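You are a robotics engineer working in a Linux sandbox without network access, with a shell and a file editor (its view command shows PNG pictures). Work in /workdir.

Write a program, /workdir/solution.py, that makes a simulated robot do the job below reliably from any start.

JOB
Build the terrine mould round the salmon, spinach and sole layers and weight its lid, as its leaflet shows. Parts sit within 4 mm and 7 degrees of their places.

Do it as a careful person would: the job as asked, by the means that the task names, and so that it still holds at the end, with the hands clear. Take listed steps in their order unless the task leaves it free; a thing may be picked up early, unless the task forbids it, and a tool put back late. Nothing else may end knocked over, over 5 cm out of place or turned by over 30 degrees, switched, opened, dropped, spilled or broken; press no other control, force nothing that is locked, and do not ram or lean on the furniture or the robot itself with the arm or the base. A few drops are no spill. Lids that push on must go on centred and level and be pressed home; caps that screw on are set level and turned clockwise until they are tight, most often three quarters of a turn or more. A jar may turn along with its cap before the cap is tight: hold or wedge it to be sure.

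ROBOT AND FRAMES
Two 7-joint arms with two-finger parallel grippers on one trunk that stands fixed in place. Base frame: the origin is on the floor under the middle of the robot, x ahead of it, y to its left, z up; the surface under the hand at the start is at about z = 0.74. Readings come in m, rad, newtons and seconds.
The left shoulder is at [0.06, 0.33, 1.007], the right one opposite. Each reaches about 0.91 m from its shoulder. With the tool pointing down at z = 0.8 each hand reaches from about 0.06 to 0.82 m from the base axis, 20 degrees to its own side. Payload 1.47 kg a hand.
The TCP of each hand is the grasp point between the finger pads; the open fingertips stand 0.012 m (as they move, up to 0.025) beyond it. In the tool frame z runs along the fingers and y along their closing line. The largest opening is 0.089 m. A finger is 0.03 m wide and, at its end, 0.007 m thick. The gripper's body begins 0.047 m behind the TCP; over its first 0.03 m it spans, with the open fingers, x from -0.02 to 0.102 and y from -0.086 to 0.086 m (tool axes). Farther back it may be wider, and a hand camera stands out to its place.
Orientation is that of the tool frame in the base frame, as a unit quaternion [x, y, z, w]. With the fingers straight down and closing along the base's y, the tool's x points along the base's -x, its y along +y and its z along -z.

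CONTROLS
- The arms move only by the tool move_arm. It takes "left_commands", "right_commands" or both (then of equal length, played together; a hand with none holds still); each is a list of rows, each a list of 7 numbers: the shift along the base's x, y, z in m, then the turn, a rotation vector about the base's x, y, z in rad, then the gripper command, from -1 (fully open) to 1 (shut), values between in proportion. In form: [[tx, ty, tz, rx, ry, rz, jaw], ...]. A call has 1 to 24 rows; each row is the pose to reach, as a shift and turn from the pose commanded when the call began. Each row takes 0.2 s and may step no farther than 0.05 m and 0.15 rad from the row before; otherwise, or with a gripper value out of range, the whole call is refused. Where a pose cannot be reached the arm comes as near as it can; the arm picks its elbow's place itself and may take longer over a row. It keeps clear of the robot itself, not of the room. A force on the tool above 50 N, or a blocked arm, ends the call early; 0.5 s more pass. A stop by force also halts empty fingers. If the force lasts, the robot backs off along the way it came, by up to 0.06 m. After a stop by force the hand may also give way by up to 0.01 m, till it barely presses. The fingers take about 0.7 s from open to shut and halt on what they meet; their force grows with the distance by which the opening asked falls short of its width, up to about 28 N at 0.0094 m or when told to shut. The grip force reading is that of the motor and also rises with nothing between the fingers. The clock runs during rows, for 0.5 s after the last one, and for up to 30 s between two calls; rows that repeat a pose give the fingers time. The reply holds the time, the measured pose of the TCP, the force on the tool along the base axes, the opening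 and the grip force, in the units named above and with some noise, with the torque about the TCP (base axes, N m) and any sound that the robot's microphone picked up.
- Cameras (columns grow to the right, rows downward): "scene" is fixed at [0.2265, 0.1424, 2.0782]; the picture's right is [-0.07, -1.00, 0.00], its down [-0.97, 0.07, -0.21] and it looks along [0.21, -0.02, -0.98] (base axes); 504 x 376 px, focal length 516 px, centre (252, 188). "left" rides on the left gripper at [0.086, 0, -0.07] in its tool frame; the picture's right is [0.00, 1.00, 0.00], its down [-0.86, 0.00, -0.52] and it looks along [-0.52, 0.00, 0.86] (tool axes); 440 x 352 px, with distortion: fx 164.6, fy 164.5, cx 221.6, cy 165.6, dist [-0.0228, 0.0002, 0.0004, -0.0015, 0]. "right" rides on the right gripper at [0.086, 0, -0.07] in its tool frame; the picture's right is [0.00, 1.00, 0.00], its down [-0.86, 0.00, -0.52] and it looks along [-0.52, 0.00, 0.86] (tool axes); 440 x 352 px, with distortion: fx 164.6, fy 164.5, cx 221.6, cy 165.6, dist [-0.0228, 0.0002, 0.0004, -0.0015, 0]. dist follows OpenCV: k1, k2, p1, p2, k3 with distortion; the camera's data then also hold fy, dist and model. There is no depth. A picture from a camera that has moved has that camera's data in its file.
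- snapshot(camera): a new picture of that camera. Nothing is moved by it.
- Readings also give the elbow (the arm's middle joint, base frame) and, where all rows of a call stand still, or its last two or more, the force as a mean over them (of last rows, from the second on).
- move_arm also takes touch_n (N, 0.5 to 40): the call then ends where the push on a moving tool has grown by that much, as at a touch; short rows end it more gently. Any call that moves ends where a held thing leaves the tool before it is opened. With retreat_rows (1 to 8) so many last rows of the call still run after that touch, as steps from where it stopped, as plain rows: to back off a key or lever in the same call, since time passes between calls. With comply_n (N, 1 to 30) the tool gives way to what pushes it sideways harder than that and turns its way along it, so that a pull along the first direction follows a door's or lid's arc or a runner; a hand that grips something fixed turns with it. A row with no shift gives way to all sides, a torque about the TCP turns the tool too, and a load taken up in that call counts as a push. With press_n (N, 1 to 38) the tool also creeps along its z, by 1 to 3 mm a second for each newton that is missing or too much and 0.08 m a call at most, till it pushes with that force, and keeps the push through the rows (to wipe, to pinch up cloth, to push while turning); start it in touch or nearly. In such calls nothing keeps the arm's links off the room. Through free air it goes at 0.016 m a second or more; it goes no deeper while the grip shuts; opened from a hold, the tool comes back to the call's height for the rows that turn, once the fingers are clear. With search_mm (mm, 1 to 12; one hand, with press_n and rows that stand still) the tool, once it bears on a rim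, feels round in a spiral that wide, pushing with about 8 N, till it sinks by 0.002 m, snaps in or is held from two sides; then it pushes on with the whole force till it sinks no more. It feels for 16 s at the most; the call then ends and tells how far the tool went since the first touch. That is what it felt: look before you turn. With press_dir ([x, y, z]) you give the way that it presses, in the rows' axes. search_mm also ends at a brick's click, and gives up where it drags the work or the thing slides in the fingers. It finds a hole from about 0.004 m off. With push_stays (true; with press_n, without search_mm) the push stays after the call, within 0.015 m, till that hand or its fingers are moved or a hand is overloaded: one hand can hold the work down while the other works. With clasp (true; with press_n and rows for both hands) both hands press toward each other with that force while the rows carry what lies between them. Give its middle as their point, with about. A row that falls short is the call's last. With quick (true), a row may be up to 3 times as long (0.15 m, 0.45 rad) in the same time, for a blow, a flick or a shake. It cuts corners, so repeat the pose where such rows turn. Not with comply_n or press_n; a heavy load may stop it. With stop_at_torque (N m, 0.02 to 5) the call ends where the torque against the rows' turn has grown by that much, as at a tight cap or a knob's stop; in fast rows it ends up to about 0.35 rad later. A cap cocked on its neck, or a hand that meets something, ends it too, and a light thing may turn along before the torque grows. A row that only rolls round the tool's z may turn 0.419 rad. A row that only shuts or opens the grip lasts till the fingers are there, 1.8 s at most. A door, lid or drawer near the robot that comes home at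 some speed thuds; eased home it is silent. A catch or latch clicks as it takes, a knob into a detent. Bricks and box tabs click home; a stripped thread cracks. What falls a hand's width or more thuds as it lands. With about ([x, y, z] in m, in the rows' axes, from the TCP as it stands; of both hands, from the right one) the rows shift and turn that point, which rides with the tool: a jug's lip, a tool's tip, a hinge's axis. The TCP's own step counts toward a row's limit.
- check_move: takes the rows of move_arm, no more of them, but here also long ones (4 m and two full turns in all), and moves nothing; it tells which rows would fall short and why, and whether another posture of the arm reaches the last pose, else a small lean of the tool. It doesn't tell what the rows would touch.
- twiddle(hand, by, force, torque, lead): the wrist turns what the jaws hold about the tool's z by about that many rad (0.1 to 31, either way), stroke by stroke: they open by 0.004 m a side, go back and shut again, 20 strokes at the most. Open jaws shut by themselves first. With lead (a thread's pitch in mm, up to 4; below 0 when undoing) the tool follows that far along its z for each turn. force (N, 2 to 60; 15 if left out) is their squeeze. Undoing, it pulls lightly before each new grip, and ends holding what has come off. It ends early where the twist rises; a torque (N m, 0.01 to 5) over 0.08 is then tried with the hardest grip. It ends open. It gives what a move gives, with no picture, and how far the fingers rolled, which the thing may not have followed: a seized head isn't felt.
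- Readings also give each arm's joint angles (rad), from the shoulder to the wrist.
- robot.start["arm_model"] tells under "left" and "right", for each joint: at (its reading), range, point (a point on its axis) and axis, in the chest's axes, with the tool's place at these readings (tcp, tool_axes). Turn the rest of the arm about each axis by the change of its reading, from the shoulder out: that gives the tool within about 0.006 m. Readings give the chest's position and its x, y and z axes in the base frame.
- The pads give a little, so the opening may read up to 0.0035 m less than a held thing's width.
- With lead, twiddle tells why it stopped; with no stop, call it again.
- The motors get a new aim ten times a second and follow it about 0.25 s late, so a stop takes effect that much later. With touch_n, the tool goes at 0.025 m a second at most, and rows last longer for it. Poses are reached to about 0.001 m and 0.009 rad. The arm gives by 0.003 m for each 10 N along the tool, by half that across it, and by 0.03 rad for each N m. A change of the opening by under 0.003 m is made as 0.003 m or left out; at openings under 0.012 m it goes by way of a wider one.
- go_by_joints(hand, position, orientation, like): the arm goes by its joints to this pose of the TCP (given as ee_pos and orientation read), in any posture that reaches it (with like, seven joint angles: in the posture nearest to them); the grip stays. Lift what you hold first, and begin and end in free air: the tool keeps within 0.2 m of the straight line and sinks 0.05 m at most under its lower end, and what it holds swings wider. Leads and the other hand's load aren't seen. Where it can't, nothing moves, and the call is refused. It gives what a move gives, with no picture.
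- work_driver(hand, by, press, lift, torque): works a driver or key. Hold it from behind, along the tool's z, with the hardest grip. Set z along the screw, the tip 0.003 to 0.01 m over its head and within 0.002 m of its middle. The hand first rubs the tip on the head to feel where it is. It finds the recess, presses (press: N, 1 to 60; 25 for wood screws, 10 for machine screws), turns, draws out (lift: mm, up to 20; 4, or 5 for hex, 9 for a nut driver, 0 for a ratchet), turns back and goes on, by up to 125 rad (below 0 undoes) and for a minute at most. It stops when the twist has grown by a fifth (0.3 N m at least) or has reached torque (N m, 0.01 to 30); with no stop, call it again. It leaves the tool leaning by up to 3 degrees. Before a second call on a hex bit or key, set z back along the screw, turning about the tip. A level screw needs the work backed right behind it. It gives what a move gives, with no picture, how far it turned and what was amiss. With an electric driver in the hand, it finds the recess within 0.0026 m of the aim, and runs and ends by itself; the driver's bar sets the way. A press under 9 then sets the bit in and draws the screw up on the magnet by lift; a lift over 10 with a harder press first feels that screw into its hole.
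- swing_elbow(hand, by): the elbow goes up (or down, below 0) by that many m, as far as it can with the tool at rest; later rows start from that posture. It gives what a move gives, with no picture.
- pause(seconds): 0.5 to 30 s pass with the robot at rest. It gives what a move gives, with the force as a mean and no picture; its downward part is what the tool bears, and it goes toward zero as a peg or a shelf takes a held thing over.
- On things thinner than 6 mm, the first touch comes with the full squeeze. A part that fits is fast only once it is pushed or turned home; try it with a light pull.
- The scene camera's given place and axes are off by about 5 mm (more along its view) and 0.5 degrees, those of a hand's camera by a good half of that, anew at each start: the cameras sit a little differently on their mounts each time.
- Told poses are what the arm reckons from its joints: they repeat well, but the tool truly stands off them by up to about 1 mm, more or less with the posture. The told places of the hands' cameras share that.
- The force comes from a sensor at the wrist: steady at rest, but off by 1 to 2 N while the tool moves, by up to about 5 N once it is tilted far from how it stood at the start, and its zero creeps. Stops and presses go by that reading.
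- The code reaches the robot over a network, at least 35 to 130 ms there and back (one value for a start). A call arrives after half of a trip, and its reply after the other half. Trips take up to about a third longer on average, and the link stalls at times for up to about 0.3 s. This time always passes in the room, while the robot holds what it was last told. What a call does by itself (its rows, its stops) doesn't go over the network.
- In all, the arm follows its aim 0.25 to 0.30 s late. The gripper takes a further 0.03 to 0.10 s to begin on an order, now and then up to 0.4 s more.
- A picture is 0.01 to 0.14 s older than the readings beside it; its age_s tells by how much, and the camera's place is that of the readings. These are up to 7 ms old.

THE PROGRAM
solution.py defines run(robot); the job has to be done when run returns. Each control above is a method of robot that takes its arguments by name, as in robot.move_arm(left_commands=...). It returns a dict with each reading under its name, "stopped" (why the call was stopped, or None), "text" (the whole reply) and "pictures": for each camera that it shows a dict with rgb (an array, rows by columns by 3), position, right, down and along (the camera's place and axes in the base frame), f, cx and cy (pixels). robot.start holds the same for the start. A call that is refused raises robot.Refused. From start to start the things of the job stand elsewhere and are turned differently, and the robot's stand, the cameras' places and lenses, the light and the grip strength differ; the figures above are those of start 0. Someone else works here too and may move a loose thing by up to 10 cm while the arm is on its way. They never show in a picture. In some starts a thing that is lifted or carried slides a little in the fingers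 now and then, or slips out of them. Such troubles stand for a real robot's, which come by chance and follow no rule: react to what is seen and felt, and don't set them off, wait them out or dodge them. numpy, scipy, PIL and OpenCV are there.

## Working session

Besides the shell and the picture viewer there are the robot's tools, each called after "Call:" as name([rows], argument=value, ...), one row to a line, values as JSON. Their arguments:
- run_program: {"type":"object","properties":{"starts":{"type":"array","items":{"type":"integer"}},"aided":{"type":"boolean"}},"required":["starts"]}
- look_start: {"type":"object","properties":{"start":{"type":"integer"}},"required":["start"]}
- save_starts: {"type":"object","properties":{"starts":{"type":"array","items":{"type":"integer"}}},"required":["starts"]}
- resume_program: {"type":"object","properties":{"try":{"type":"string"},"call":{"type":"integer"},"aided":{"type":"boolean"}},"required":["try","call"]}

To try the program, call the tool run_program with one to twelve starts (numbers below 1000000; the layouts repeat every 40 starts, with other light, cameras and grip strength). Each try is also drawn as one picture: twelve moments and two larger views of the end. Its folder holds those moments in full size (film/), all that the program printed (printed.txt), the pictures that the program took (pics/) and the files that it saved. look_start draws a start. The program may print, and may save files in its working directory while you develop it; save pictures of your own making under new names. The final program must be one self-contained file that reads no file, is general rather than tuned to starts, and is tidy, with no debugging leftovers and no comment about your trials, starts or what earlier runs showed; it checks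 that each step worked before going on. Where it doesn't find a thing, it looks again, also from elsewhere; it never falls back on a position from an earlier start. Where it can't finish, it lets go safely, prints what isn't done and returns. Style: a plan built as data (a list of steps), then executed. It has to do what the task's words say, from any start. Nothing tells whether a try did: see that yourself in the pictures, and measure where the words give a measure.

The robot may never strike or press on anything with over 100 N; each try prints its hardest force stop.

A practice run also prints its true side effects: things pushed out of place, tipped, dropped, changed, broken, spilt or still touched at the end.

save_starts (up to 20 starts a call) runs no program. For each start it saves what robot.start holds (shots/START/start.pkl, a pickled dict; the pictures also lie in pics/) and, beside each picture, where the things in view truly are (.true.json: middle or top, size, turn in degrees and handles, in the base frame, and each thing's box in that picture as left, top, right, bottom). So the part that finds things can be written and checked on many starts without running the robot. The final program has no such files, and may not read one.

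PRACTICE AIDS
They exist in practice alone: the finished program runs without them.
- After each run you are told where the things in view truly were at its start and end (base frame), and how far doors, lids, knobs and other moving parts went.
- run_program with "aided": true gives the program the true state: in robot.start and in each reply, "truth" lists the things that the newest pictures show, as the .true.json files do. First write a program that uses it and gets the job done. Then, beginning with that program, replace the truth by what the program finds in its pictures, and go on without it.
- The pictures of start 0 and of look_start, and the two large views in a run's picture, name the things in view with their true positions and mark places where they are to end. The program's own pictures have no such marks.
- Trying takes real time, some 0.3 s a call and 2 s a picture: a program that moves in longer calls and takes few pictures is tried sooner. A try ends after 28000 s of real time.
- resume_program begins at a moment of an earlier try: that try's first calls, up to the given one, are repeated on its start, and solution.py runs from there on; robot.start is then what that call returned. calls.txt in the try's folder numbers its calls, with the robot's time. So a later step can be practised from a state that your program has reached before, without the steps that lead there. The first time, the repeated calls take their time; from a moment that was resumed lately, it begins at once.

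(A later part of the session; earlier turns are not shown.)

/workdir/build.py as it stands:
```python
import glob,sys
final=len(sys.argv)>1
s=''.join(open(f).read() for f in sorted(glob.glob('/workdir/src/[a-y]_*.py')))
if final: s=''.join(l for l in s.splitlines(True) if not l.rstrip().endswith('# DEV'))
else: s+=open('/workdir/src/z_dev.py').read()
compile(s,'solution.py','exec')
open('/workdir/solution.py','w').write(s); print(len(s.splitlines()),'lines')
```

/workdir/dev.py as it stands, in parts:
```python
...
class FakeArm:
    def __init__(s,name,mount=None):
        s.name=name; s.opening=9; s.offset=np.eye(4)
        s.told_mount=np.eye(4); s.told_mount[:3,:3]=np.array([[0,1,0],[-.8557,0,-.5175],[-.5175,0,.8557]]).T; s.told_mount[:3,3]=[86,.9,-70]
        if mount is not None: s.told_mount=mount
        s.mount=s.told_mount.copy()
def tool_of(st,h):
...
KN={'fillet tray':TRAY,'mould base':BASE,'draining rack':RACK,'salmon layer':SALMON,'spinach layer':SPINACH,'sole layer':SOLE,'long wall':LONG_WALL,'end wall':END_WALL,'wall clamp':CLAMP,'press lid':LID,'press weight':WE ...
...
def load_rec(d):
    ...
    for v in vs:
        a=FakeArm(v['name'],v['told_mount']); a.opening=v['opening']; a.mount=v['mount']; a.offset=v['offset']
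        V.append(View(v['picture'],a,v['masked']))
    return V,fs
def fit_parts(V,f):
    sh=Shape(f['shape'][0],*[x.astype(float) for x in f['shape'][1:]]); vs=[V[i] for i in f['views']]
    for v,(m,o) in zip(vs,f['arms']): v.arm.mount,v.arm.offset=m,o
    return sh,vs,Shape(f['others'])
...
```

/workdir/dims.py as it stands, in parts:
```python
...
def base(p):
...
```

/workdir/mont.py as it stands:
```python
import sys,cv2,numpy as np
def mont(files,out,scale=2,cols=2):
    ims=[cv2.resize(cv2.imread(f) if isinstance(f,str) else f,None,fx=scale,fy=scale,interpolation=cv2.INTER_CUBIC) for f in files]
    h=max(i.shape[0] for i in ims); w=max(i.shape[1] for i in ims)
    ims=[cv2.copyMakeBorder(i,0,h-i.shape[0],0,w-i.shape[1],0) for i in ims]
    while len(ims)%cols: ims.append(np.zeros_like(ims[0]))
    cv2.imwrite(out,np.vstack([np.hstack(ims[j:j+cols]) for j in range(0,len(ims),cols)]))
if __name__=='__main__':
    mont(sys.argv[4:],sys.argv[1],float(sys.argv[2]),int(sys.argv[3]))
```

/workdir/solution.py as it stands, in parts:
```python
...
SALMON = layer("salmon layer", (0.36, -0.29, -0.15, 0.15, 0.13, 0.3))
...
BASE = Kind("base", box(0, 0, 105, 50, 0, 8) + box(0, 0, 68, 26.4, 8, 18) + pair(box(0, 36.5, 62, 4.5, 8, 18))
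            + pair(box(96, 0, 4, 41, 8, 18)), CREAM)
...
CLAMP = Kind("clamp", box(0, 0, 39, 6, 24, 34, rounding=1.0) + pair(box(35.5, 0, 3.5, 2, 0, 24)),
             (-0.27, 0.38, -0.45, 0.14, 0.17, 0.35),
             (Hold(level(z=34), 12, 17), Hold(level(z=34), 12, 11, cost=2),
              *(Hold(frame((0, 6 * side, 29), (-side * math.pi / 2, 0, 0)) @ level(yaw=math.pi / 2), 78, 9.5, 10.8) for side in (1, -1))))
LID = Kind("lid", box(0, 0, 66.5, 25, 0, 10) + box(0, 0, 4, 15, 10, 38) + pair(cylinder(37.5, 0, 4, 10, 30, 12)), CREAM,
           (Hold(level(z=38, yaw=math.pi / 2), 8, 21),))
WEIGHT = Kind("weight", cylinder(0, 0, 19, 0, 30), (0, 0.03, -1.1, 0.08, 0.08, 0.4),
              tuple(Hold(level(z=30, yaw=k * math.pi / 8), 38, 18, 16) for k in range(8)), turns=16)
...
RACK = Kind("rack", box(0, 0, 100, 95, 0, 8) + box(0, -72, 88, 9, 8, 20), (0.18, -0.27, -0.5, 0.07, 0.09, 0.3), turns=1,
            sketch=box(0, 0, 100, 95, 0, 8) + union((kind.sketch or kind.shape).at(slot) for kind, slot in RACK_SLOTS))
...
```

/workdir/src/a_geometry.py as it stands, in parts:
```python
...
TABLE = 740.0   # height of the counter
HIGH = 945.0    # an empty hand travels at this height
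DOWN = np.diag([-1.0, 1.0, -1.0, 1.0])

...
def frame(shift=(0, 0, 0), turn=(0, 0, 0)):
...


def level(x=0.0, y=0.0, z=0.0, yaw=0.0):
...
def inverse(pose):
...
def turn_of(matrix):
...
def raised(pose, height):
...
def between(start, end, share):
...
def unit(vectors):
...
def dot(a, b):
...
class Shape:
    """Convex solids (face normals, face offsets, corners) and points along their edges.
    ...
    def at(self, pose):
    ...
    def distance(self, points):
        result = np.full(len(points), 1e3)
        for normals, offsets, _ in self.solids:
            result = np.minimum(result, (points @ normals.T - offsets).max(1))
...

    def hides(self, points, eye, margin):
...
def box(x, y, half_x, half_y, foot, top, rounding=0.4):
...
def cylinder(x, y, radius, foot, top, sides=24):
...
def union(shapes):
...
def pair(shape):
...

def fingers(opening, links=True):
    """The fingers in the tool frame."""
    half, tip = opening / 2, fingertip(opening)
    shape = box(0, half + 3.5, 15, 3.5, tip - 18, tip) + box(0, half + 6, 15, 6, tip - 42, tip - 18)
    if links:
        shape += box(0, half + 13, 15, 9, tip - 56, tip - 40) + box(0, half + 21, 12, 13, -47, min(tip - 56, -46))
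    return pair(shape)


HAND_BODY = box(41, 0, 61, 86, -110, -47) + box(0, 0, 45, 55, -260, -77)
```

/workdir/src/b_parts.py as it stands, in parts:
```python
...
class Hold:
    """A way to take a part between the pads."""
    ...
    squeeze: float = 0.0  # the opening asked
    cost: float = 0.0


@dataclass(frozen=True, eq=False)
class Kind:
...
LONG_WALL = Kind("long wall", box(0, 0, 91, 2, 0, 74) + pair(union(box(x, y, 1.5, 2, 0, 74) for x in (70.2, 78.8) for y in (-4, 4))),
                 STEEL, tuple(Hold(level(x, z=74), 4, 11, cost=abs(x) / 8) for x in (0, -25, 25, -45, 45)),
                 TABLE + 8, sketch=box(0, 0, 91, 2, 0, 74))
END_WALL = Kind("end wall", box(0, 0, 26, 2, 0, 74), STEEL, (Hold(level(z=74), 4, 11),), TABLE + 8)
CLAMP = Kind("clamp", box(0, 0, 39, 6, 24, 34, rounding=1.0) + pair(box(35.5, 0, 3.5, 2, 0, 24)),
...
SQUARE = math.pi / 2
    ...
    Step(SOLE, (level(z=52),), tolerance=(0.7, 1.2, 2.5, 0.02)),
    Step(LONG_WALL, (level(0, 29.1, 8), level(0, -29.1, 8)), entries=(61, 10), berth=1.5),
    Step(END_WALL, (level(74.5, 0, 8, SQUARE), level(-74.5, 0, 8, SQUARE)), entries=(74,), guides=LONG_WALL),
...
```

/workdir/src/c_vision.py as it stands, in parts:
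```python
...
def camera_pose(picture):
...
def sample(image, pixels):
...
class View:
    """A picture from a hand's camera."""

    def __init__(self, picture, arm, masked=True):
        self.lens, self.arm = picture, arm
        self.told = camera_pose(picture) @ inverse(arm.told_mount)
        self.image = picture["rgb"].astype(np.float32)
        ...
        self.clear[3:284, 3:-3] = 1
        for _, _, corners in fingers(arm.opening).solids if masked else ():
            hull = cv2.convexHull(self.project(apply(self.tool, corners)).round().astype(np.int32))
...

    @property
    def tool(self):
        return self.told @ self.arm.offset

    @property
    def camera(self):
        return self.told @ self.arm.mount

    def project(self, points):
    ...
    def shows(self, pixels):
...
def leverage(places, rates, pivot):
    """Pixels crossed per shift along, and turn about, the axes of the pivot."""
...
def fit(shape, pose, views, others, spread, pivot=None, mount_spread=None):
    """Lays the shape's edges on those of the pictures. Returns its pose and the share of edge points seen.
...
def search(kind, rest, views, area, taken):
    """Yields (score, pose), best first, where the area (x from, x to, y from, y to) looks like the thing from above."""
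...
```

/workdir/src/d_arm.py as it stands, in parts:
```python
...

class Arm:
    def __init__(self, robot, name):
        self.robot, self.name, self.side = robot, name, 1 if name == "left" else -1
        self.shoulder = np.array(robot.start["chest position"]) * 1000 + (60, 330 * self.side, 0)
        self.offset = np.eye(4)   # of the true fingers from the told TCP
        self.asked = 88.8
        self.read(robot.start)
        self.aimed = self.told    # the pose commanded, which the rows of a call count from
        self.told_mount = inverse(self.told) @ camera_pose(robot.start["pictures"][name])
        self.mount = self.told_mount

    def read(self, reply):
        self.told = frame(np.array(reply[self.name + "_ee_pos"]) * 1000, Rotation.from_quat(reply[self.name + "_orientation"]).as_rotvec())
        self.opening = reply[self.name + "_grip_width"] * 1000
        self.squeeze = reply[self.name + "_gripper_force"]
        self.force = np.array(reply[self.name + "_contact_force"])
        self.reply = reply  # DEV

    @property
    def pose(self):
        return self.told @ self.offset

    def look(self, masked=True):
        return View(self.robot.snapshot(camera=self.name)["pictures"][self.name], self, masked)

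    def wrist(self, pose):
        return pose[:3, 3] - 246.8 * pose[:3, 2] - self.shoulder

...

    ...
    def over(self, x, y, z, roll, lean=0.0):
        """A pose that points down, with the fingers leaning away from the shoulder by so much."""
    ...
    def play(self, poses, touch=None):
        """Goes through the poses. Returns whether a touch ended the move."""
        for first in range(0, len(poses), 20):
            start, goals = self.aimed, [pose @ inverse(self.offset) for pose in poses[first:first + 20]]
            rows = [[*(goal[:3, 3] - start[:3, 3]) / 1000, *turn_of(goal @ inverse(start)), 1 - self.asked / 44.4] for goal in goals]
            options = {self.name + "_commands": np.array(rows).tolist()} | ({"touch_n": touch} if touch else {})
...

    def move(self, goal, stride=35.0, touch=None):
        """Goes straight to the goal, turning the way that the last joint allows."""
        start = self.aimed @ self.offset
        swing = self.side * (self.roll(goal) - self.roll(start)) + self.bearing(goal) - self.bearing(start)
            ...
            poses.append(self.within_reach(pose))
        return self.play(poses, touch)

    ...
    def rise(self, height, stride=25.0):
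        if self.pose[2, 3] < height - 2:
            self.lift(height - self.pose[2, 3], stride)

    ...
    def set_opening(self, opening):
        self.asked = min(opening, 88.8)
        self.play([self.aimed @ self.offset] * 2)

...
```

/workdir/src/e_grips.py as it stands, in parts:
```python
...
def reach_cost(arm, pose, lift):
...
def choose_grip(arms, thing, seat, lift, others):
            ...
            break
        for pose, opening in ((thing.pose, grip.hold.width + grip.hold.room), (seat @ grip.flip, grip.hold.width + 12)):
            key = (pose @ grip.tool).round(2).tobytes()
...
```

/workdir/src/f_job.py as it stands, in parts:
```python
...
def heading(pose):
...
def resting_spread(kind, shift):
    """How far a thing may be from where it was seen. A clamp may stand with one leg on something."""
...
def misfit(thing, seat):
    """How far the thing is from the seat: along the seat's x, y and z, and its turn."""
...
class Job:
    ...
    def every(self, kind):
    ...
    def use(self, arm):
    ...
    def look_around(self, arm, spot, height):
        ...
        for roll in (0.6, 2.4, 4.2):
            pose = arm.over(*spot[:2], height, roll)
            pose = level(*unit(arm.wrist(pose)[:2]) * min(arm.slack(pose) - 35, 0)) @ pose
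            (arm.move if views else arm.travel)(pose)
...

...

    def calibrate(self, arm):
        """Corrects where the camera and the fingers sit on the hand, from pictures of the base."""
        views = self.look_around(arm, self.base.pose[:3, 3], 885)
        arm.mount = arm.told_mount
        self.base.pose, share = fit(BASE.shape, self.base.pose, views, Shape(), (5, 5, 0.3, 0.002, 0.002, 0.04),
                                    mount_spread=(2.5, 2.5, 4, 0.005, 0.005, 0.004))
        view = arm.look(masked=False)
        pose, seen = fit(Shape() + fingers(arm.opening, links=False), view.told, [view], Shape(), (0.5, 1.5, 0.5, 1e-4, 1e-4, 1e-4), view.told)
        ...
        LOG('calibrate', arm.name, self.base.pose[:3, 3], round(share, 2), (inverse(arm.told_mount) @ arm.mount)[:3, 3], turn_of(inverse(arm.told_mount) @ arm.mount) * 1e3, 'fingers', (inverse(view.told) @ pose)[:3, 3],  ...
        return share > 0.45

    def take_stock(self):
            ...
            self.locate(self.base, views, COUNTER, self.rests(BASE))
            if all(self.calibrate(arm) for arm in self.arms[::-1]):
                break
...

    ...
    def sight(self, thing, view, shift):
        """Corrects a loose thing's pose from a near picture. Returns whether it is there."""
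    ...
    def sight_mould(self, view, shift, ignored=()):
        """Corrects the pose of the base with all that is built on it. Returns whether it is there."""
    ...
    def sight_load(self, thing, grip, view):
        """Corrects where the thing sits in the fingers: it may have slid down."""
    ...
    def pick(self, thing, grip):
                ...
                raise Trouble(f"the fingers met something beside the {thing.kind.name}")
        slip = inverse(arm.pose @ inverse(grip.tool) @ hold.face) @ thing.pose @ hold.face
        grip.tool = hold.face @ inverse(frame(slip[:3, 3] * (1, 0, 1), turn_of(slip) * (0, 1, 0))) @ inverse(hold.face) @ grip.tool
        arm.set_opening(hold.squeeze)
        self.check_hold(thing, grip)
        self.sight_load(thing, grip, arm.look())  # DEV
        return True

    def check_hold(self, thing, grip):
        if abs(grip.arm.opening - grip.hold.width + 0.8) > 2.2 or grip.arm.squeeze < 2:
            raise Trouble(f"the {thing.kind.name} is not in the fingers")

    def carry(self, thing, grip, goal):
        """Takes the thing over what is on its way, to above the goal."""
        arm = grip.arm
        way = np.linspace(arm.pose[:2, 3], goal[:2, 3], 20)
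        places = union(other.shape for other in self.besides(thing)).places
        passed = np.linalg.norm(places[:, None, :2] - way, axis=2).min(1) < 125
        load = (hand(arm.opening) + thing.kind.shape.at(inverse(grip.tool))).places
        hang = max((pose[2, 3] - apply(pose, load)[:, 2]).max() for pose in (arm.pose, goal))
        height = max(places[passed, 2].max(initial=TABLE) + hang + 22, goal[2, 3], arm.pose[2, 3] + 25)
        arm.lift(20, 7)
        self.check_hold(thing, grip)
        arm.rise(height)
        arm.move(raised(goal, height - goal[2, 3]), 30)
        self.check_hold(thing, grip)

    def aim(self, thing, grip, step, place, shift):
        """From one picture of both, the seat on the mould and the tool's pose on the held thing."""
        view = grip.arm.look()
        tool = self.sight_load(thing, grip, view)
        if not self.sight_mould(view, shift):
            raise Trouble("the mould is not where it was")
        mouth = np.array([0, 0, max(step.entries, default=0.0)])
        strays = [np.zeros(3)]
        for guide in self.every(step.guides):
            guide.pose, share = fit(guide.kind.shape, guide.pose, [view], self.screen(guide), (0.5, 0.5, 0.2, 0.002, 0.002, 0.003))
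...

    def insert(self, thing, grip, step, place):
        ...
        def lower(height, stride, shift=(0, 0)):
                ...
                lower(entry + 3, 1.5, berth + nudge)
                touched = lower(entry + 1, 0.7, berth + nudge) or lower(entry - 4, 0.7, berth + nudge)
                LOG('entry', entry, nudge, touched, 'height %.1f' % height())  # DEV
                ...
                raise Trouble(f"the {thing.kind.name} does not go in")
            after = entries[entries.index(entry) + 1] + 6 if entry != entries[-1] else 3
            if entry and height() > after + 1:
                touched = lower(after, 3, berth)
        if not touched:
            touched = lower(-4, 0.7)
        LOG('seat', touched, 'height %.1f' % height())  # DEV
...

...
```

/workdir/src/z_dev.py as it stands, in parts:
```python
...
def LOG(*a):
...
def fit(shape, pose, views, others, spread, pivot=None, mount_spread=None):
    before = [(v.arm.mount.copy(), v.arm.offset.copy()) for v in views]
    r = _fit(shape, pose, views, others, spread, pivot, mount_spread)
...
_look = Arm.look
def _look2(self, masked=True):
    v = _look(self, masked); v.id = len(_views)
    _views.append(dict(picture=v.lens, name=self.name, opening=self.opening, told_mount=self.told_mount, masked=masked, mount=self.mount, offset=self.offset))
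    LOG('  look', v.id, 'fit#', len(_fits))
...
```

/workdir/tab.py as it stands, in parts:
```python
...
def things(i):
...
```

```bash
cd /workdir && python3 - <<'E'
p='src/d_arm.py'; s=open(p).read()
a=s.index('class Arm:'); b=s.index('    def wrist(')
s=s[:a]+'''class Arm:
    def __init__(self, robot, name):
        self.robot, self.name, self.side = robot, name, 1 if name == "left" else -1
        self.shoulder = np.array(robot.start["chest position"]) * 1000 + (60, 330 * self.side, 0)
        self.mount = CAMERA_MOUNT
        self.bias = np.zeros(3)   # what the readings lack against the camera's data
        self.asked = WIDEST
        self.read(robot.start)
        self.aimed = self.pose    # the pose commanded, which the rows of a call count from

    def read(self, reply):
        self.pose = frame(np.array(reply[self.name + "_ee_pos"]) * 1000 + self.bias,
                          Rotation.from_quat(reply[self.name + "_orientation"]).as_rotvec())
        self.opening = reply[self.name + "_grip_width"] * 1000
        self.squeeze = reply[self.name + "_gripper_force"]
        self.force = np.array(reply[self.name + "_contact_force"])
        self.reply = reply  # DEV

    def look(self):
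        view = View(self.robot.snapshot(camera=self.name)["pictures"][self.name], self)
        LOG('  off', view.tool[:3, 3] - self.aimed[:3, 3], (turn_of(view.tool @ inverse(self.aimed)) * 1e3).round().astype(int))  # DEV
        self.bias = self.bias + (view.tool[:3, 3] - self.pose[:3, 3]) / 2
        self.pose, self.aimed = view.tool, between(self.aimed, view.tool, 0.75)
        return view

'''+s[b:]
s=s.replace("start, goals = self.aimed, [pose @ inverse(self.offset) for pose in poses[first:first + 20]]","start, goals = self.aimed, poses[first:first + 20]")
s=s.replace("self.told","self.pose").replace("self.aimed @ self.offset","self.aimed").replace("min(opening, 88.8)","min(opening, WIDEST)").replace("1 - self.asked / 44.4","1 - 2 * self.asked / WIDEST")
s=s.replace("        return self.play(poses, touch)","        return self.play(poses + poses[-1:], touch)")
open(p,'w').write(s)
p='src/a_geometry.py'; s=open(p).read()
s=s.replace("DOWN = np","WIDEST = 88.8   # opening of the fingers\nDOWN = np")
s=s.replace("HAND_BODY =","CAMERA_MOUNT = frame((86.2, 0, -70), (0, -0.5435, 0)) @ level(yaw=math.pi / 2)\nHAND_BODY =")
s=s.replace('''def fingers(opening, links=True):''','def fingers(opening):').replace('''    shape = box(0, half + 3.5, 15, 3.5, tip - 18, tip) + box(0, half + 6, 15, 6, tip - 42, tip - 18)
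    if links:
        shape += box(0, half + 13, 15, 9, tip - 56, tip - 40) + box(0, half + 21, 12, 13, -47, min(tip - 56, -46))
    return pair(shape)''','''    return pair(box(0, half + 3.5, 15, 3.5, tip - 18, tip) + box(0, half + 6, 15, 6, tip - 42, tip - 18)
                + box(0, half + 13, 15, 9, tip - 56, tip - 40) + box(0, half + 21, 12, 13, -47, min(tip - 56, -46)))''')
open(p,'w').write(s)
p='src/c_vision.py'; s=open(p).read()
s=s.replace("def __init__(self, picture, arm, masked=True):","def __init__(self, picture, arm):").replace("self.told = camera_pose(picture) @ inverse(arm.told_mount)","self.tool = camera_pose(picture) @ inverse(CAMERA_MOUNT)").replace(".solids if masked else ():",".solids:")
s=s.replace('''    @property
    def tool(self):
        return self.told @ self.arm.offset

''','').replace("self.told @ self.arm.mount","self.tool @ self.arm.mount")
open(p,'w').write(s)
p='src/f_job.py'; s=open(p).read()
s=s.replace("arm.mount = arm.told_mount","arm.mount = CAMERA_MOUNT").replace("Corrects where the camera and the fingers sit","Corrects where the camera sits")
a=s.index("        view = arm.look(masked=False)"); b=s.index("        return share > 0.45")
s=s[:a]+"        LOG('calibrate', arm.name, self.base.pose[:3, 3], round(share, 2), (inverse(CAMERA_MOUNT) @ arm.mount)[:3, 3], turn_of(inverse(CAMERA_MOUNT) @ arm.mount) * 1e3)  # DEV\n"+s[b:]
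s=s.replace("88.8","WIDEST")
open(p,'w').write(s)
p='src/e_grips.py'; s=open(p).read(); open(p,'w').write(s.replace("88.8","WIDEST"))
p='src/z_dev.py'; s=open(p).read()
s=s.replace("(v.arm.mount.copy(), v.arm.offset.copy())","(v.arm.mount.copy(), None)").replace("def _look2(self, masked=True):","def _look2(self):").replace("_look(self, masked)","_look(self)").replace("told_mount=self.told_mount, masked=masked, mount=self.mount, offset=self.offset","mount=self.mount")
open(p,'w').write(s)
p='dev.py'; s=open(p).read()
s=s.replace("s.mount=s.told_mount.copy()","s.mount=CAMERA_MOUNT.copy()")
s=s.replace("a=FakeArm(v['name'],v['told_mount']); a.opening=v['opening']; a.mount=v['mount']; a.offset=v['offset']","a=FakeArm(v['name']); a.opening=v['opening']; a.fix=CAMERA_MOUNT@inverse(v.get('told_mount',CAMERA_MOUNT)); a.mount=a.fix@v['mount']").replace("View(v['picture'],a,v['masked']))","View(v['picture'],a))")
s=s.replace("v.arm.mount,v.arm.offset=m,o","v.arm.mount=v.arm.fix@m")
open(p,'w').write(s)
E
cat src/[a-f]_*.py > solution.py && cat >> solution.py <<'E'
def run(robot):
    job=Job(robot); job.take_stock()
    arm=job.arms[0]; arm.set_opening(88.8)
    for kind,h in((SALMON,850),(BASE,830),(RACK,880),(LID,830),(CLAMP,820),(WEIGHT,820)):
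        t=job.every(kind)[0]; spot=t.pose[:3,3]
        arm=min(job.arms,key=lambda a:np.linalg.norm(spot-a.shoulder)); job.use(arm)
        for k,roll in enumerate((.5,1.5,2.6,3.7,4.7,5.7)):
            pose=arm.over(*spot[:2],max(h,860),roll)
            (arm.move if k else arm.travel)(pose); arm.look()
    _pickle.dump([(t.kind.name,t.pose) for t in job.things],open('things.pkl','wb'))
E
cat src/z_dev.py >> solution.py
```

```text
(no output)
```

Call:
run_program(starts=[9,0])

```text
start 9: the program ran to its end; ended at 242 s after 119 calls; force stops 0; side effects: none; picture: runs/013_start9/film.png
truly, at the start (base frame, m): mould base middle [0.586, 0.025, 0.749], turned -90.0 degrees; long wall middle [0.541, 0.297, 0.785], turned -82.0 degrees; end wall middle [0.488, 0.335, 0.785], turned -82.0 degrees; wall clamp middle [0.711, 0.149, 0.757], turned 38.0 degrees; long wall middle [0.589, 0.303, 0.785], turned -82.0 degrees; end wall middle [0.5, 0.245, 0.785], turned -82.0 degrees; wall clamp middle [0.426, 0.12, 0.757], turned -148.0 degrees; salmon layer middle [0.545, -0.194, 0.752], turned -92.0 degrees; spinach layer middle [0.623, -0.196, 0.752], turned -92.0 degrees; sole layer middle [0.467, -0.192, 0.752], turned -92.0 degrees; press lid middle [0.445, -0.009, 0.759], turned 36.0 degrees; press weight middle [0.706, 0.055, 0.755], turned 165.0 degrees; press weight middle [0.759, -0.214, 0.755], turned -99.0 degrees; fillet tray middle [0.545, -0.194, 0.744], turned -92.0 degrees; draining rack middle [0.518, 0.293, 0.75], turned -82.0 degrees; strainer basket middle [0.731, -0.634, 0.781], turned -90.0 degrees
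truly, at the end (base frame, m): mould base middle [0.586, 0.025, 0.749], turned -90.0 degrees; long wall middle [0.541, 0.297, 0.785], turned -82.0 degrees; wall clamp middle [0.711, 0.149, 0.757], turned 38.0 degrees; long wall middle [0.589, 0.303, 0.785], turned -82.0 degrees; wall clamp middle [0.426, 0.12, 0.757], turned -148.0 degrees; salmon layer middle [0.545, -0.194, 0.752], turned -92.0 degrees; spinach layer middle [0.623, -0.196, 0.752], turned -92.0 degrees; sole layer middle [0.467, -0.192, 0.752], turned -92.0 degrees; press lid middle [0.445, -0.009, 0.759], turned 36.0 degrees; press weight middle [0.706, 0.055, 0.755], turned 165.0 degrees; press weight middle [0.759, -0.214, 0.755], turned -99.0 degrees; fish terrine leaflet middle [0.881, 0.063, 0.873], turned -83.0 degrees; fillet tray middle [0.545, -0.194, 0.744], turned -92.0 degrees; draining rack middle [0.518, 0.293, 0.75], turned -82.0 degrees; press ram middle [0.611, -0.678, 0.789], turned -90.0 degrees

start 0: the program ran to its end; ended at 229 s after 117 calls; force stops 0; side effects: none; picture: runs/013_start0/film.png
truly, at the start (base frame, m): mould base middle [0.581, 0.084, 0.749], turned -94.0 degrees; long wall middle [0.608, 0.348, 0.785], turned -102.0 degrees; end wall middle [0.57, 0.402, 0.785], turned -102.0 degrees; wall clamp middle [0.429, 0.221, 0.757], turned -28.0 degrees; long wall middle [0.655, 0.339, 0.785], turned -102.0 degrees; end wall middle [0.552, 0.314, 0.785], turned -102.0 degrees; wall clamp middle [0.493, 0.288, 0.761], turned 179.0 degrees; salmon layer middle [0.553, -0.154, 0.752], turned -82.0 degrees; spinach layer middle [0.63, -0.143, 0.752], turned -82.0 degrees; sole layer middle [0.476, -0.166, 0.752], turned -82.0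 degrees; press lid middle [0.445, 0.064, 0.759], turned -83.0 degrees; press weight middle [0.689, 0.167, 0.755], turned -133.0 degrees; press weight middle [0.702, 0.099, 0.755], turned 13.0 degrees; draining rack middle [0.585, 0.353, 0.75], turned -102.0 degrees; fillet tray middle [0.553, -0.154, 0.744], turned -82.0 degrees; wire rack middle [0.456, 0.59, 0.755], turned -90.0 degrees
truly, at the end (base frame, m): mould base middle [0.581, 0.084, 0.749], turned -94.0 degrees; long wall middle [0.608, 0.348, 0.785], turned -102.0 degrees; end wall middle [0.57, 0.402, 0.785], turned -102.0 degrees; long wall middle [0.655, 0.339, 0.785], turned -102.0 degrees; end wall middle [0.552, 0.314, 0.785], turned -102.0 degrees; salmon layer middle [0.553, -0.154, 0.752], turned -82.0 degrees; spinach layer middle [0.63, -0.143, 0.752], turned -82.0 degrees; sole layer middle [0.476, -0.166, 0.752], turned -82.0 degrees; press lid middle [0.445, 0.064, 0.759], turned -83.0 degrees; press weight middle [0.689, 0.167, 0.755], turned -133.0 degrees; press weight middle [0.702, 0.099, 0.755], turned 13.0 degrees; fish terrine leaflet middle [0.888, 0.038, 0.873], turned -100.0 degrees; draining rack middle [0.585, 0.353, 0.75], turned -102.0 degrees; fillet tray middle [0.553, -0.154, 0.744], turned -82.0 degrees; press ram middle [0.611, -0.628, 0.789], turned -90.0 degrees; drip plate middle [0.616, 0.595, 0.757], turned -90.0 degrees
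```

```bash
cd /workdir && cat > ba.py <<'E'
from dev import *
import scipy.sparse as sp
P0=dict(lx=68,ly=24,lh=17,lr=2.5, bx=105,by=50,bh=8,px=68,py=26.4,ph=18,rx=62,ry=36.5,rw=4.5,ex=96,ew=4,ey=41,
 wl=91,wt=2,wh=74,r1=70.2,r2=78.8,rt=1.5,rd=2, el=26,et=2,eh=74, cl=39,cw=6,c0=24,c1=34,cx=35.5,ct=3.5,cd=2,
 dx=66.5,dy=25,dh=10,hx=4,hy=15,hh=38,gx=37.5,gr=4,gh=30, wr=19,wz=30, rr=.4,cr=1.0)
def shapes(p):
    g=type('o',(),p); B=lambda *a,r=None: box(*a,rounding=g.rr if r is None else r)
    L=B(0,0,g.lx,g.ly,0,g.lh,r=g.lr)
    return {'salmon layer':L,'spinach layer':L,'sole layer':L,
     'base':B(0,0,g.bx,g.by,0,g.bh)+B(0,0,g.px,g.py,g.bh,g.ph)+pair(B(0,g.ry,g.rx,g.rw,g.bh,g.ph))+pair(B(g.ex,0,g.ew,g.ey,g.bh,g.ph)),
     'long wall':B(0,0,g.wl,g.wt,0,g.wh)+pair(union(B(x,y*(g.wt+g.rd),g.rt,g.rd,0,g.wh) for x in(g.r1,g.r2) for y in(-1,1))),
     'end wall':B(0,0,g.el,g.et,0,g.eh),
     'clamp':B(0,0,g.cl,g.cw,g.c0,g.c1,r=g.cr)+pair(B(g.cx,0,g.ct,g.cd,0,g.c0)),
     'lid':B(0,0,g.dx,g.dy,0,g.dh)+B(0,0,g.hx,g.hy,g.dh,g.hh)+pair(cylinder(g.gx,0,g.gr,g.dh,g.gh,12)),
     'weight':cylinder(0,0,g.wr,0,g.wz)}
def appear(s,eye):
    along,one,two=s.ways.transpose(1,0,2); f1,f2=dot(eye-s.places,one),dot(eye-s.places,two)
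    contour=f1*f2<0; crease=(f1>0)&(f2>0)&(dot(one,two)<.5)&(s.roundings<1.5)
    bulge=unit(one*np.where(contour,abs(f2),1)[:,None]+two*np.where(contour,abs(f1),1)[:,None])
    return s.places+s.roundings[:,None]*(bulge-one-two),along,contour,crease
runs=sys.argv[1:]; D=[]
for r in runs:
    V,F=load_rec(r); T=[[n,p] for n,p in pickle.load(open(f'runs/{r}/things.pkl','rb')) if n not in('rack','tray')]
    for v in V: v.arm.mount=[w for w in V if w.arm.name==v.arm.name][-1].arm.mount.copy(); v.tool0=v.tool.copy()
    V=V[6:]
    for t in T:
        k={k.name:k for k in KN.values()}[t[0]]
        near=[v for v in V if np.linalg.norm(v.tool[:2,3]-t[1][:2,3])<160]
        if near: t[1]=fit(k.shape,t[1],near,Shape(),resting_spread(k,2))[0]
    D.append((V,T))
p=dict(P0); names=list(p); bias=0.
state={}
for it in range(7):
    S=shapes(p); dS={n:shapes(p|{n:p[n]+1e-3}) for n in names}
    rad=2 if it<3 else 1.5; offs=np.arange(-rad-1,rad+1.1,.25)
    rows=[];idx={};prior=[];cur=[]
    def col(key,sig,now):
        if key not in idx: idx[key]=len(prior); prior.extend(sig); cur.extend(state.get(key,np.zeros(len(sig))) if now is None else now)
        return idx[key]
    for n in names: col(n,[2.],[p[n]-P0[n]])
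    col('bias',[.5],[bias]); J=[];R=[];W=[];tag=[]
    for ri,(V,T) in enumerate(D):
        for ti,(n,P) in enumerate(T):
            oth=union(S[m].at(Q) for tj,(m,Q) in enumerate(T) if tj!=ti); sh=S[n].at(P)
            dep=[(k,dS[k][n].at(P)) for k in names if len(dS[k][n].places)==len(sh.places) and (abs(dS[k][n].places-S[n].places).max()>1e-6 or abs(dS[k][n].roundings-S[n].roundings).max()>1e-6)]
            for vi,v in enumerate(V):
                eye=v.camera[:3,3]
                if np.linalg.norm(eye-P[:3,3])>290: continue
                pl,al,con,cre=appear(sh,eye); px=v.project(pl); tg=v.project(pl+.1*al)-px
                keep=(con|cre)&~sh.hides(sh.places,eye,-.05)&v.shows(px)&(np.linalg.norm(tg,axis=1)>.015)&~oth.hides(pl,eye,.3)
                if keep.sum()<8: continue
                pl,px,tg=pl[keep],px[keep],unit(tg[keep]); nr=tg[:,::-1]*(-1,1)
                rates=np.stack([dot(v.project(pl+s)-px,nr)*10 for s in np.eye(3)/10],1)
                line=px[:,None]+nr[:,None]*offs[:,None]
                dx,dy=(sum(sample(s,line+k*tg[:,None]) for k in(-.8,0,.8))/3 for s in v.slopes)
                gr=dx*nr[:,:1,None]+dy*nr[:,1:,None]; c=np.linalg.norm(gr,axis=2)*v.shows(line)
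                l,m,r=c[:,:-2],c[:,1:-1],c[:,2:]; pk=np.where((m>l)&(m>=r),m*np.exp(-2*(offs[1:-1]/rad)**2),0); ro,co=np.arange(len(pl)),pk.argmax(1)
                l,m,r=l[ro,co],m[ro,co],r[ro,co]; miss=offs[co+1]+.125*(l-r)/np.minimum(l+r-2*m,-1e-6); w=np.clip((m-3)/8,0,1)*(pk.max(1)>.1)
                sg=np.sign(gr[ro,co+1].sum(1)); miss=miss-bias*sg
                piv=level(*P[:3,3],heading(P)); z=(2.5,.06,.06) if n=='clamp' else (.25,.001,.001)
                blocks=[(col((ri,ti),[3,3,z[0],z[1],z[2],.05 if n!='weight' else 1e-4],None),leverage(pl,rates,piv)),(col((ri,v.arm.name),[1,1,1,.003,.003,.003],None),-leverage(pl,rates,v.camera)),
                  (col((ri,'v',vi),[.3,.3,.3,.0007,.0007,.0007],None),-leverage(pl,rates,v.tool)),(idx['bias'],sg[:,None])]
                blocks+=[(idx[k],dot(appear(s2,eye)[0][keep]-pl,rates)[:,None]*1e3) for k,s2 in dep]
                J.append(blocks);R.append(miss);W.append(w);tag+=[n]*len(miss)
    rr,cc,vv=[],[],[];o=0
    for blocks,m in zip(J,R):
        for c0,b in blocks:
            i,j=np.indices(b.shape); rr.append(i.ravel()+o);cc.append(j.ravel()+c0);vv.append(b.ravel())
        o+=len(m)
    prior,cur=np.array(prior),np.array(cur); A=sp.csr_matrix((np.concatenate(vv),(np.concatenate(rr),np.concatenate(cc))),shape=(o,len(prior))); R,W=np.concatenate(R),np.concatenate(W); x=np.zeros(len(prior))
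    for _ in range(4):
        w=W/(1+((R-A@x)/.4)**2)**2; H=(A.T@A.multiply(w[:,None])).toarray()+np.diag(prior**-2.); x=np.linalg.solve(H,A.T@(w*R)-cur/prior**2)
    for key,i in idx.items():
        if key in p: p[key]+=x[i]
        elif key=='bias': bias+=x[i]
        else:
            d=x[i:i+6]; state[key]=state.get(key,np.zeros(6))+d; V,T=D[key[0]]; M=frame(d[:3],d[3:])
            if len(key)==3: V[key[2]].tool=V[key[2]].tool@M
            elif isinstance(key[1],str):
                for v in V:
                    if v.arm.name==key[1]: v.arm.mount=v.arm.mount@M
            else: P=T[key[1]][1]; piv=level(*P[:3,3],heading(P)); T[key[1]][1]=piv@M@inverse(piv)@P
sd=np.sqrt(np.diag(np.linalg.inv(H)))
print(' '.join(f'{n} {P0[n]}>{p[n]:.2f}' +(f'(±{sd[idx[n]]:.1f})' if sd[idx[n]]>.2 else '') for n in names),'bias',round(bias,2))
tag=np.array(tag); print({str(n):round(float(np.median(abs(R-A@x)[(tag==n)&(W>.5)])),2) for n in S})
print('view sd',np.std([v for k,v in state.items() if len(k)==3],axis=0)*[1,1,1,1e3,1e3,1e3])
for k,v in state.items():
    if len(k)==2 and isinstance(k[1],str): print(k,v*[1,1,1,1e3,1e3,1e3])
for V,T in D: print([(n[:3],round(float(P[2,3]),1)) for n,P in T])
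pickle.dump((p,[([(v.tool,v.arm.mount) for v in V],T) for V,T in D]),open('ba.pkl','wb'))
E
time python3 ba.py 013_start0 013_start9
```

```text
lx 68>67.83 ly 24>23.82 lh 17>16.34(±0.3) lr 2.5>2.09(±0.3) bx 105>105.00(±2.0) by 50>50.03 bh 8>6.56 px 68>67.52 py 26.4>26.64 ph 18>16.87 rx 62>61.74 ry 36.5>36.19 rw 4.5>4.76 ex 96>95.99 ew 4>3.89 ey 41>41.00(±2.0) wl 91>90.56 wt 2>1.83 wh 74>74.00(±2.0) r1 70.2>69.94 r2 78.8>78.74 rt 1.5>1.53 rd 2>1.93 el 26>25.86 et 2>1.88 eh 74>74.00(±2.0) cl 39>38.86 cw 6>5.85 c0 24>22.00 c1 34>32.83 cx 35.5>35.48 ct 3.5>3.33 cd 2>1.69 dx 66.5>66.26 dy 25>25.00(±2.0) dh 10>9.30 hx 4>3.62 hy 15>15.40 hh 38>36.60 gx 37.5>37.02 gr 4>3.68 gh 30>29.72(±0.2) wr 19>18.60 wz 30>28.91 rr 0.4>0.32 cr 1.0>1.44(±0.2) bias 0.1
{'salmon layer': 0.17, 'spinach layer': 0.23, 'sole layer': 0.13, 'base': 0.23, 'long wall': 0.3, 'end wall': 0.24, 'clamp': 0.17, 'lid': 0.22, 'weight': 0.18}
view sd [0.18 0.16 0.12 0.15 0.13 0.13]
(0, 'right') [ 0.23 -0.09  0.56  1.38  0.57 -7.54]
(0, 'left') [ 0.11  0.08  0.82  2.1  -0.69  0.02]
(1, 'right') [ 0.17  0.06  0.74  2.61 -0.95  1.92]
(1, 'left') [-0.5   1.1   1.02  6.26  3.28 -6.52]
[('bas', 740.6), ('sal', 744.6), ('spi', 744.8), ('sol', 744.6), ('lon', 748.1), ('lon', 747.7), ('end', 748.3), ('end', 748.3), ('cla', 741.1), ('cla', 745.4), ('wei', 740.0), ('wei', 739.9), ('lid', 740.4)]
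[('bas', 740.4), ('sal', 744.8), ('spi', 744.6), ('sol', 744.9), ('lon', 747.5), ('lon', 747.5), ('end', 747.6), ('end', 747.6), ('cla', 740.1), ('cla', 740.6), ('wei', 739.9), ('wei', 740.3), ('lid', 740.4)]
real	0m46.034s
user	0m49.399s
sys	0m4.005s
```

```bash
cd /workdir && cat > t6.py <<'E'
from dev import *
p,B=pickle.load(open('ba.pkl','rb'))
for r,(VV,T) in zip(('013_start0','013_start9'),B):
    V,F=load_rec(r)
    for f in F:
        if f['who']!='calibrate': continue
        sh,vs,oth=fit_parts(V,f); name=vs[0].arm.name; ref=VV[f['views'][0]-6][1]
        print(r,name,'ba',(inverse(CAMERA_MOUNT)@ref)[:3,3],turn_of(inverse(CAMERA_MOUNT)@ref)*1e3)
        for extra,ms in((0,.004),(1,.004),(1,.006)):
            vs2=vs+([v for v in V[:6] if v.arm.name==name] if extra else [])
            for v in vs2: v.arm=vs[0].arm
            vs[0].arm.mount=CAMERA_MOUNT
            P,s=fit(BASE.shape,f['pose'],vs2,Shape(),f['spread'],mount_spread=(2.5,2.5,4,.005,.005,ms))
            d=ref@inverse(vs[0].arm.mount); print('   ',extra,'tool-frame diff',d[:3,3],turn_of(d)*1e3,round(s,2),P[:3,3],round(heading(P)*1e3,1))
E
python3 t6.py
```

```text
013_start0 right ba [-0.43 -1.12 -2.86] [-2.89  0.73 -7.42]
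    0 tool-frame diff [-0.11  0.58  0.65] [ 3.44  1.38 -6.73] 0.79 [581.55  85.17 739.99] 1499.7
    1 tool-frame diff [0.02 0.11 0.43] [0.27 0.41 1.1 ] 0.82 [581.57  85.16 739.89] 1507.6
    1 tool-frame diff [0.02 0.1  0.42] [0.25 0.44 1.17] 0.82 [581.56  85.16 739.88] 1507.6
013_start0 left ba [ 1.6  -0.68 -0.18] [-1.51 -2.94 -1.13]
    0 tool-frame diff [-0.34  0.04  0.84] [0.58 2.1  0.38] 0.78 [580.9   85.6  739.99] 1507.2
    1 tool-frame diff [-0.03 -0.19  0.78] [-0.8  -0.16 -1.44] 0.8 [580.83  85.66 739.89] 1505.4
    1 tool-frame diff [-0.01 -0.19  0.77] [-0.84 -0.25 -1.39] 0.79 [580.83  85.66 739.89] 1505.6
013_start9 right ba [ 3.26 -1.63  2.64] [-0.13 -0.34  1.14]
    0 tool-frame diff [-0.25 -0.    0.83] [-0.18  2.61  2.13] 0.76 [584.99  25.16 740.02] 1572.3
    1 tool-frame diff [0.21 0.04 0.55] [-0.03 -0.29  0.23] 0.77 [584.94  25.14 739.85] 1570.0
    1 tool-frame diff [0.19 0.04 0.55] [-0.02 -0.19  0.18] 0.77 [584.96  25.14 739.86] 1570.0
013_start9 left ba [ 2.24  2.43 -0.46] [ 1.58  2.71 -7.57]
    0 tool-frame diff [-1.04  0.08  0.83] [ 0.6   6.27 -7.27] 0.8 [585.64  24.84 740.  ] 1562.7
    1 tool-frame diff [-0.58 -0.02  0.54] [ 0.31  2.87 -1.94] 0.81 [585.61  24.87 739.79] 1567.6
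    1 tool-frame diff [-0.55 -0.03  0.54] [ 0.25  2.75 -1.82] 0.81 [585.62  24.87 739.8 ] 1567.9
```

```bash
cd /workdir && python3 - <<'E'
p='src/f_job.py'; s=open(p).read()
s=s.replace('''            pose = arm.over(*spot[:2], height, roll)
''','''            pose = arm.over(*spot[:2], height, roll) @ level(-20, 45)
''')
s=s.replace('''    def calibrate(self, arm):''','''    def calibrate(self, arm, survey):''')
s=s.replace('''views = self.look_around(arm, self.base.pose[:3, 3], 885)''','''views = self.look_around(arm, self.base.pose[:3, 3], 885) + [view for view in survey if view.arm is arm]''')
s=s.replace("self.calibrate(arm) for","self.calibrate(arm, views) for").replace("0.005, 0.005, 0.004))","0.005, 0.005, 0.005))")
a=s.index("        slip = inverse("); b=s.index("        return True\n\n    def check_hold")
s=s[:a]+'''        arm.set_opening(hold.squeeze)
        self.check_hold(thing, grip)
        view = arm.look()
        slip = inverse(view.tool @ inverse(grip.tool) @ hold.face) @ thing.pose @ hold.face
        LOG('slip', slip[:3, 3], turn_of(slip) * 1e3)  # DEV
        grip.tool = hold.face @ inverse(frame(slip[:3, 3] * (1, 0, 1), turn_of(slip) * (0, 1, 0))) @ inverse(hold.face) @ grip.tool
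        self.sight_load(thing, grip, view)  # DEV
'''+s[b:]
s=s.replace('''        if not touched:
            touched = lower(-4, 0.7)''','''        short = grip.hold.short - (tool[2, 3] - grip.tool[2, 3])
        if not touched:
            touched = lower(short if grip.hold.short and short > -4 else -4, 0.7)''')
s=s.replace("lower(entry - 4, 0.7, berth + nudge)","lower(entry - 3.5, 0.7, berth + nudge)")
s=s.replace("+ 6 if entry != entries[-1] else 3","+ 6 if entry != entries[-1] else 3 + grip.hold.short")
s=s.replace('''        view = grip.arm.look()
        thing.pose = level(*thing.pose[:2, 3], TABLE + place[2, 3], heading(thing.pose))
        self.sight_mould(view, 1)
        there = self.sight(thing, view, 1.5)
        error = misfit(thing, self.base.pose @ place)
        LOG('INSPECT', thing.kind.name, there, error * (1, 1, 1, 1e3))  # DEV
''','''        arm = grip.arm
        thing.pose = level(*thing.pose[:2, 3], TABLE + place[2, 3], heading(thing.pose))
        for k in range(2):
            if k:
                arm.move(min((self.base.pose @ level(0, 0, 130, turn) @ DOWN @ level(-75) for turn in (SQUARE, -SQUARE)),
                             key=lambda pose: reach_cost(arm, pose, 0)))
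            view = arm.look()
            self.sight_mould(view, 1)
            there = self.sight(thing, view, 1.5)
            error = misfit(thing, self.base.pose @ place)
            LOG('INSPECT', thing.kind.name, there, error * (1, 1, 1, 1e3))  # DEV
''')
open(p,'w').write(s)
p='src/b_parts.py'; s=open(p).read()
s=s.replace('''    cost: float = 0.0

''','''    cost: float = 0.0
    short: float = 0.0    # how far over its seat the part has to be let go

''',1)
s=s.replace("Hold(level(x, z=74), 4, 11, cost=abs(x) / 8)","Hold(level(x, z=74), 4, 17, cost=abs(x) / 8, short=6)").replace("(Hold(level(z=74), 4, 11),)","(Hold(level(z=74), 4, 23, short=12),)").replace("berth=1.5","berth=2.5")
open(p,'w').write(s)
p='src/e_grips.py'; s=open(p).read()
s=s.replace("(seat @ grip.flip, grip.hold.width + 12)","(raised(seat @ grip.flip, grip.hold.short), grip.hold.width + 12)")
open(p,'w').write(s)
E
python3 build.py
cat > lg.py <<'E'
import sys,re
# lg.py run pattern [from-regex [n]]
L=open(f'/workdir/runs/{sys.argv[1]}/log.txt').read().splitlines()
if len(sys.argv)>3:
    k=sys.argv[3].split('#'); m=[i for i,l in enumerate(L) if re.search(k[0],l)]; L=L[m[int(k[1]) if len(k)>1 else 0]:]
L=[re.sub(r'(?<=\d)\.(?=[ \]])','',re.sub(r' +',' ',l).replace('[ ','[').replace(' ]',']'))[:230] for l in L if re.search(sys.argv[2],l)]
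print('\n'.join(L[:int(sys.argv[4]) if len(sys.argv)>4 else 120]))
E
```

```text
1014 lines
```

Call:
run_program(starts=[9,0])

```text
start 9: the program ran to its end; ended at 353 s after 220 calls; force stops 0; side effects: mould side is still touched; picture: runs/014_start9/film.png
truly, at the start (base frame, m): mould base middle [0.586, 0.025, 0.749], turned -90.0 degrees; long wall middle [0.541, 0.297, 0.785], turned -82.0 degrees; end wall middle [0.488, 0.335, 0.785], turned -82.0 degrees; wall clamp middle [0.711, 0.149, 0.757], turned 38.0 degrees; long wall middle [0.589, 0.303, 0.785], turned -82.0 degrees; end wall middle [0.5, 0.245, 0.785], turned -82.0 degrees; wall clamp middle [0.426, 0.12, 0.757], turned -148.0 degrees; salmon layer middle [0.545, -0.194, 0.752], turned -92.0 degrees; spinach layer middle [0.623, -0.196, 0.752], turned -92.0 degrees; sole layer middle [0.467, -0.192, 0.752], turned -92.0 degrees; press lid middle [0.445, -0.009, 0.759], turned 36.0 degrees; press weight middle [0.706, 0.055, 0.755], turned 165.0 degrees; press weight middle [0.759, -0.214, 0.755], turned -99.0 degrees; fillet tray middle [0.545, -0.194, 0.744], turned -92.0 degrees; draining rack middle [0.518, 0.293, 0.75], turned -82.0 degrees; strainer basket middle [0.731, -0.634, 0.781], turned -90.0 degrees
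truly, at the end (base frame, m): mould base middle [0.586, 0.025, 0.749], turned -90.0 degrees; long wall middle [0.556, 0.025, 0.795], turned 90.0 degrees; end wall middle [0.488, 0.335, 0.785], turned -82.0 degrees; wall clamp middle [0.711, 0.149, 0.757], turned 38.0 degrees; long wall middle [0.616, 0.025, 0.785], turned 90.0 degrees; end wall middle [0.5, 0.245, 0.785], turned -82.0 degrees; wall clamp middle [0.426, 0.12, 0.757], turned -148.0 degrees; spinach layer middle [0.586, 0.019, 0.783], turned -90.0 degrees; sole layer middle [0.586, 0.024, 0.8], turned -88.0 degrees; press lid middle [0.445, -0.009, 0.759], turned 36.0 degrees; press weight middle [0.706, 0.055, 0.755], turned 165.0 degrees; press weight middle [0.759, -0.214, 0.755], turned -99.0 degrees; fillet tray middle [0.545, -0.194, 0.744], turned -92.0 degrees; draining rack middle [0.518, 0.293, 0.75], turned -82.0 degrees; fish terrine leaflet middle [0.881, 0.063, 0.873], turned -83.0 degrees; press ram middle [0.611, -0.678, 0.789], turned -90.0 degrees
Not done: the long wall does not go in

start 0: the program ran to its end; ended at 655 s after 410 calls; force stops 0; side effects: none; picture: runs/014_start0/film.png
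truly, at the start (base frame, m): mould base middle [0.581, 0.084, 0.749], turned -94.0 degrees; long wall middle [0.608, 0.348, 0.785], turned -102.0 degrees; end wall middle [0.57, 0.402, 0.785], turned -102.0 degrees; wall clamp middle [0.429, 0.221, 0.757], turned -28.0 degrees; long wall middle [0.655, 0.339, 0.785], turned -102.0 degrees; end wall middle [0.552, 0.314, 0.785], turned -102.0 degrees; wall clamp middle [0.493, 0.288, 0.761], turned 179.0 degrees; salmon layer middle [0.553, -0.154, 0.752], turned -82.0 degrees; spinach layer middle [0.63, -0.143, 0.752], turned -82.0 degrees; sole layer middle [0.476, -0.166, 0.752], turned -82.0 degrees; press lid middle [0.445, 0.064, 0.759], turned -83.0 degrees; press weight middle [0.689, 0.167, 0.755], turned -133.0 degrees; press weight middle [0.702, 0.099, 0.755], turned 13.0 degrees; draining rack middle [0.585, 0.353, 0.75], turned -102.0 degrees; fillet tray middle [0.553, -0.154, 0.744], turned -82.0 degrees; wire rack middle [0.456, 0.59, 0.755], turned -90.0 degrees
truly, at the end (base frame, m): mould base middle [0.581, 0.084, 0.749], turned -94.0 degrees; long wall middle [0.552, 0.086, 0.785], turned 86.0 degrees; end wall middle [0.577, 0.009, 0.785], turned 177.0 degrees; wall clamp middle [0.587, 0.159, 0.817], turned 86.0 degrees; long wall middle [0.611, 0.082, 0.785], turned 86.0 degrees; end wall middle [0.585, 0.158, 0.785], turned 176.0 degrees; wall clamp middle [0.577, 0.009, 0.817], turned -94.0 degrees; press lid middle [0.582, 0.083, 0.827], turned -93.0 degrees; press weight middle [0.585, 0.121, 0.833], turned -62.0 degrees; press weight middle [0.58, 0.046, 0.833], turned -51.0 degrees; wire rack middle [0.456, 0.59, 0.755], turned -90.0 degrees; draining rack middle [0.585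, 0.353, 0.75], turned -101.0 degrees; drip plate middle [0.616, 0.595, 0.757], turned -90.0 degrees; wood chip cup middle [0.424, 0.737, 0.75], turned -90.0 degrees; press ram middle [0.611, -0.628, 0.789], turned -90.0 degrees; spirit burner middle [0.506, 0.737, 0.758], turned -90.0 degrees
The mould is built.
```

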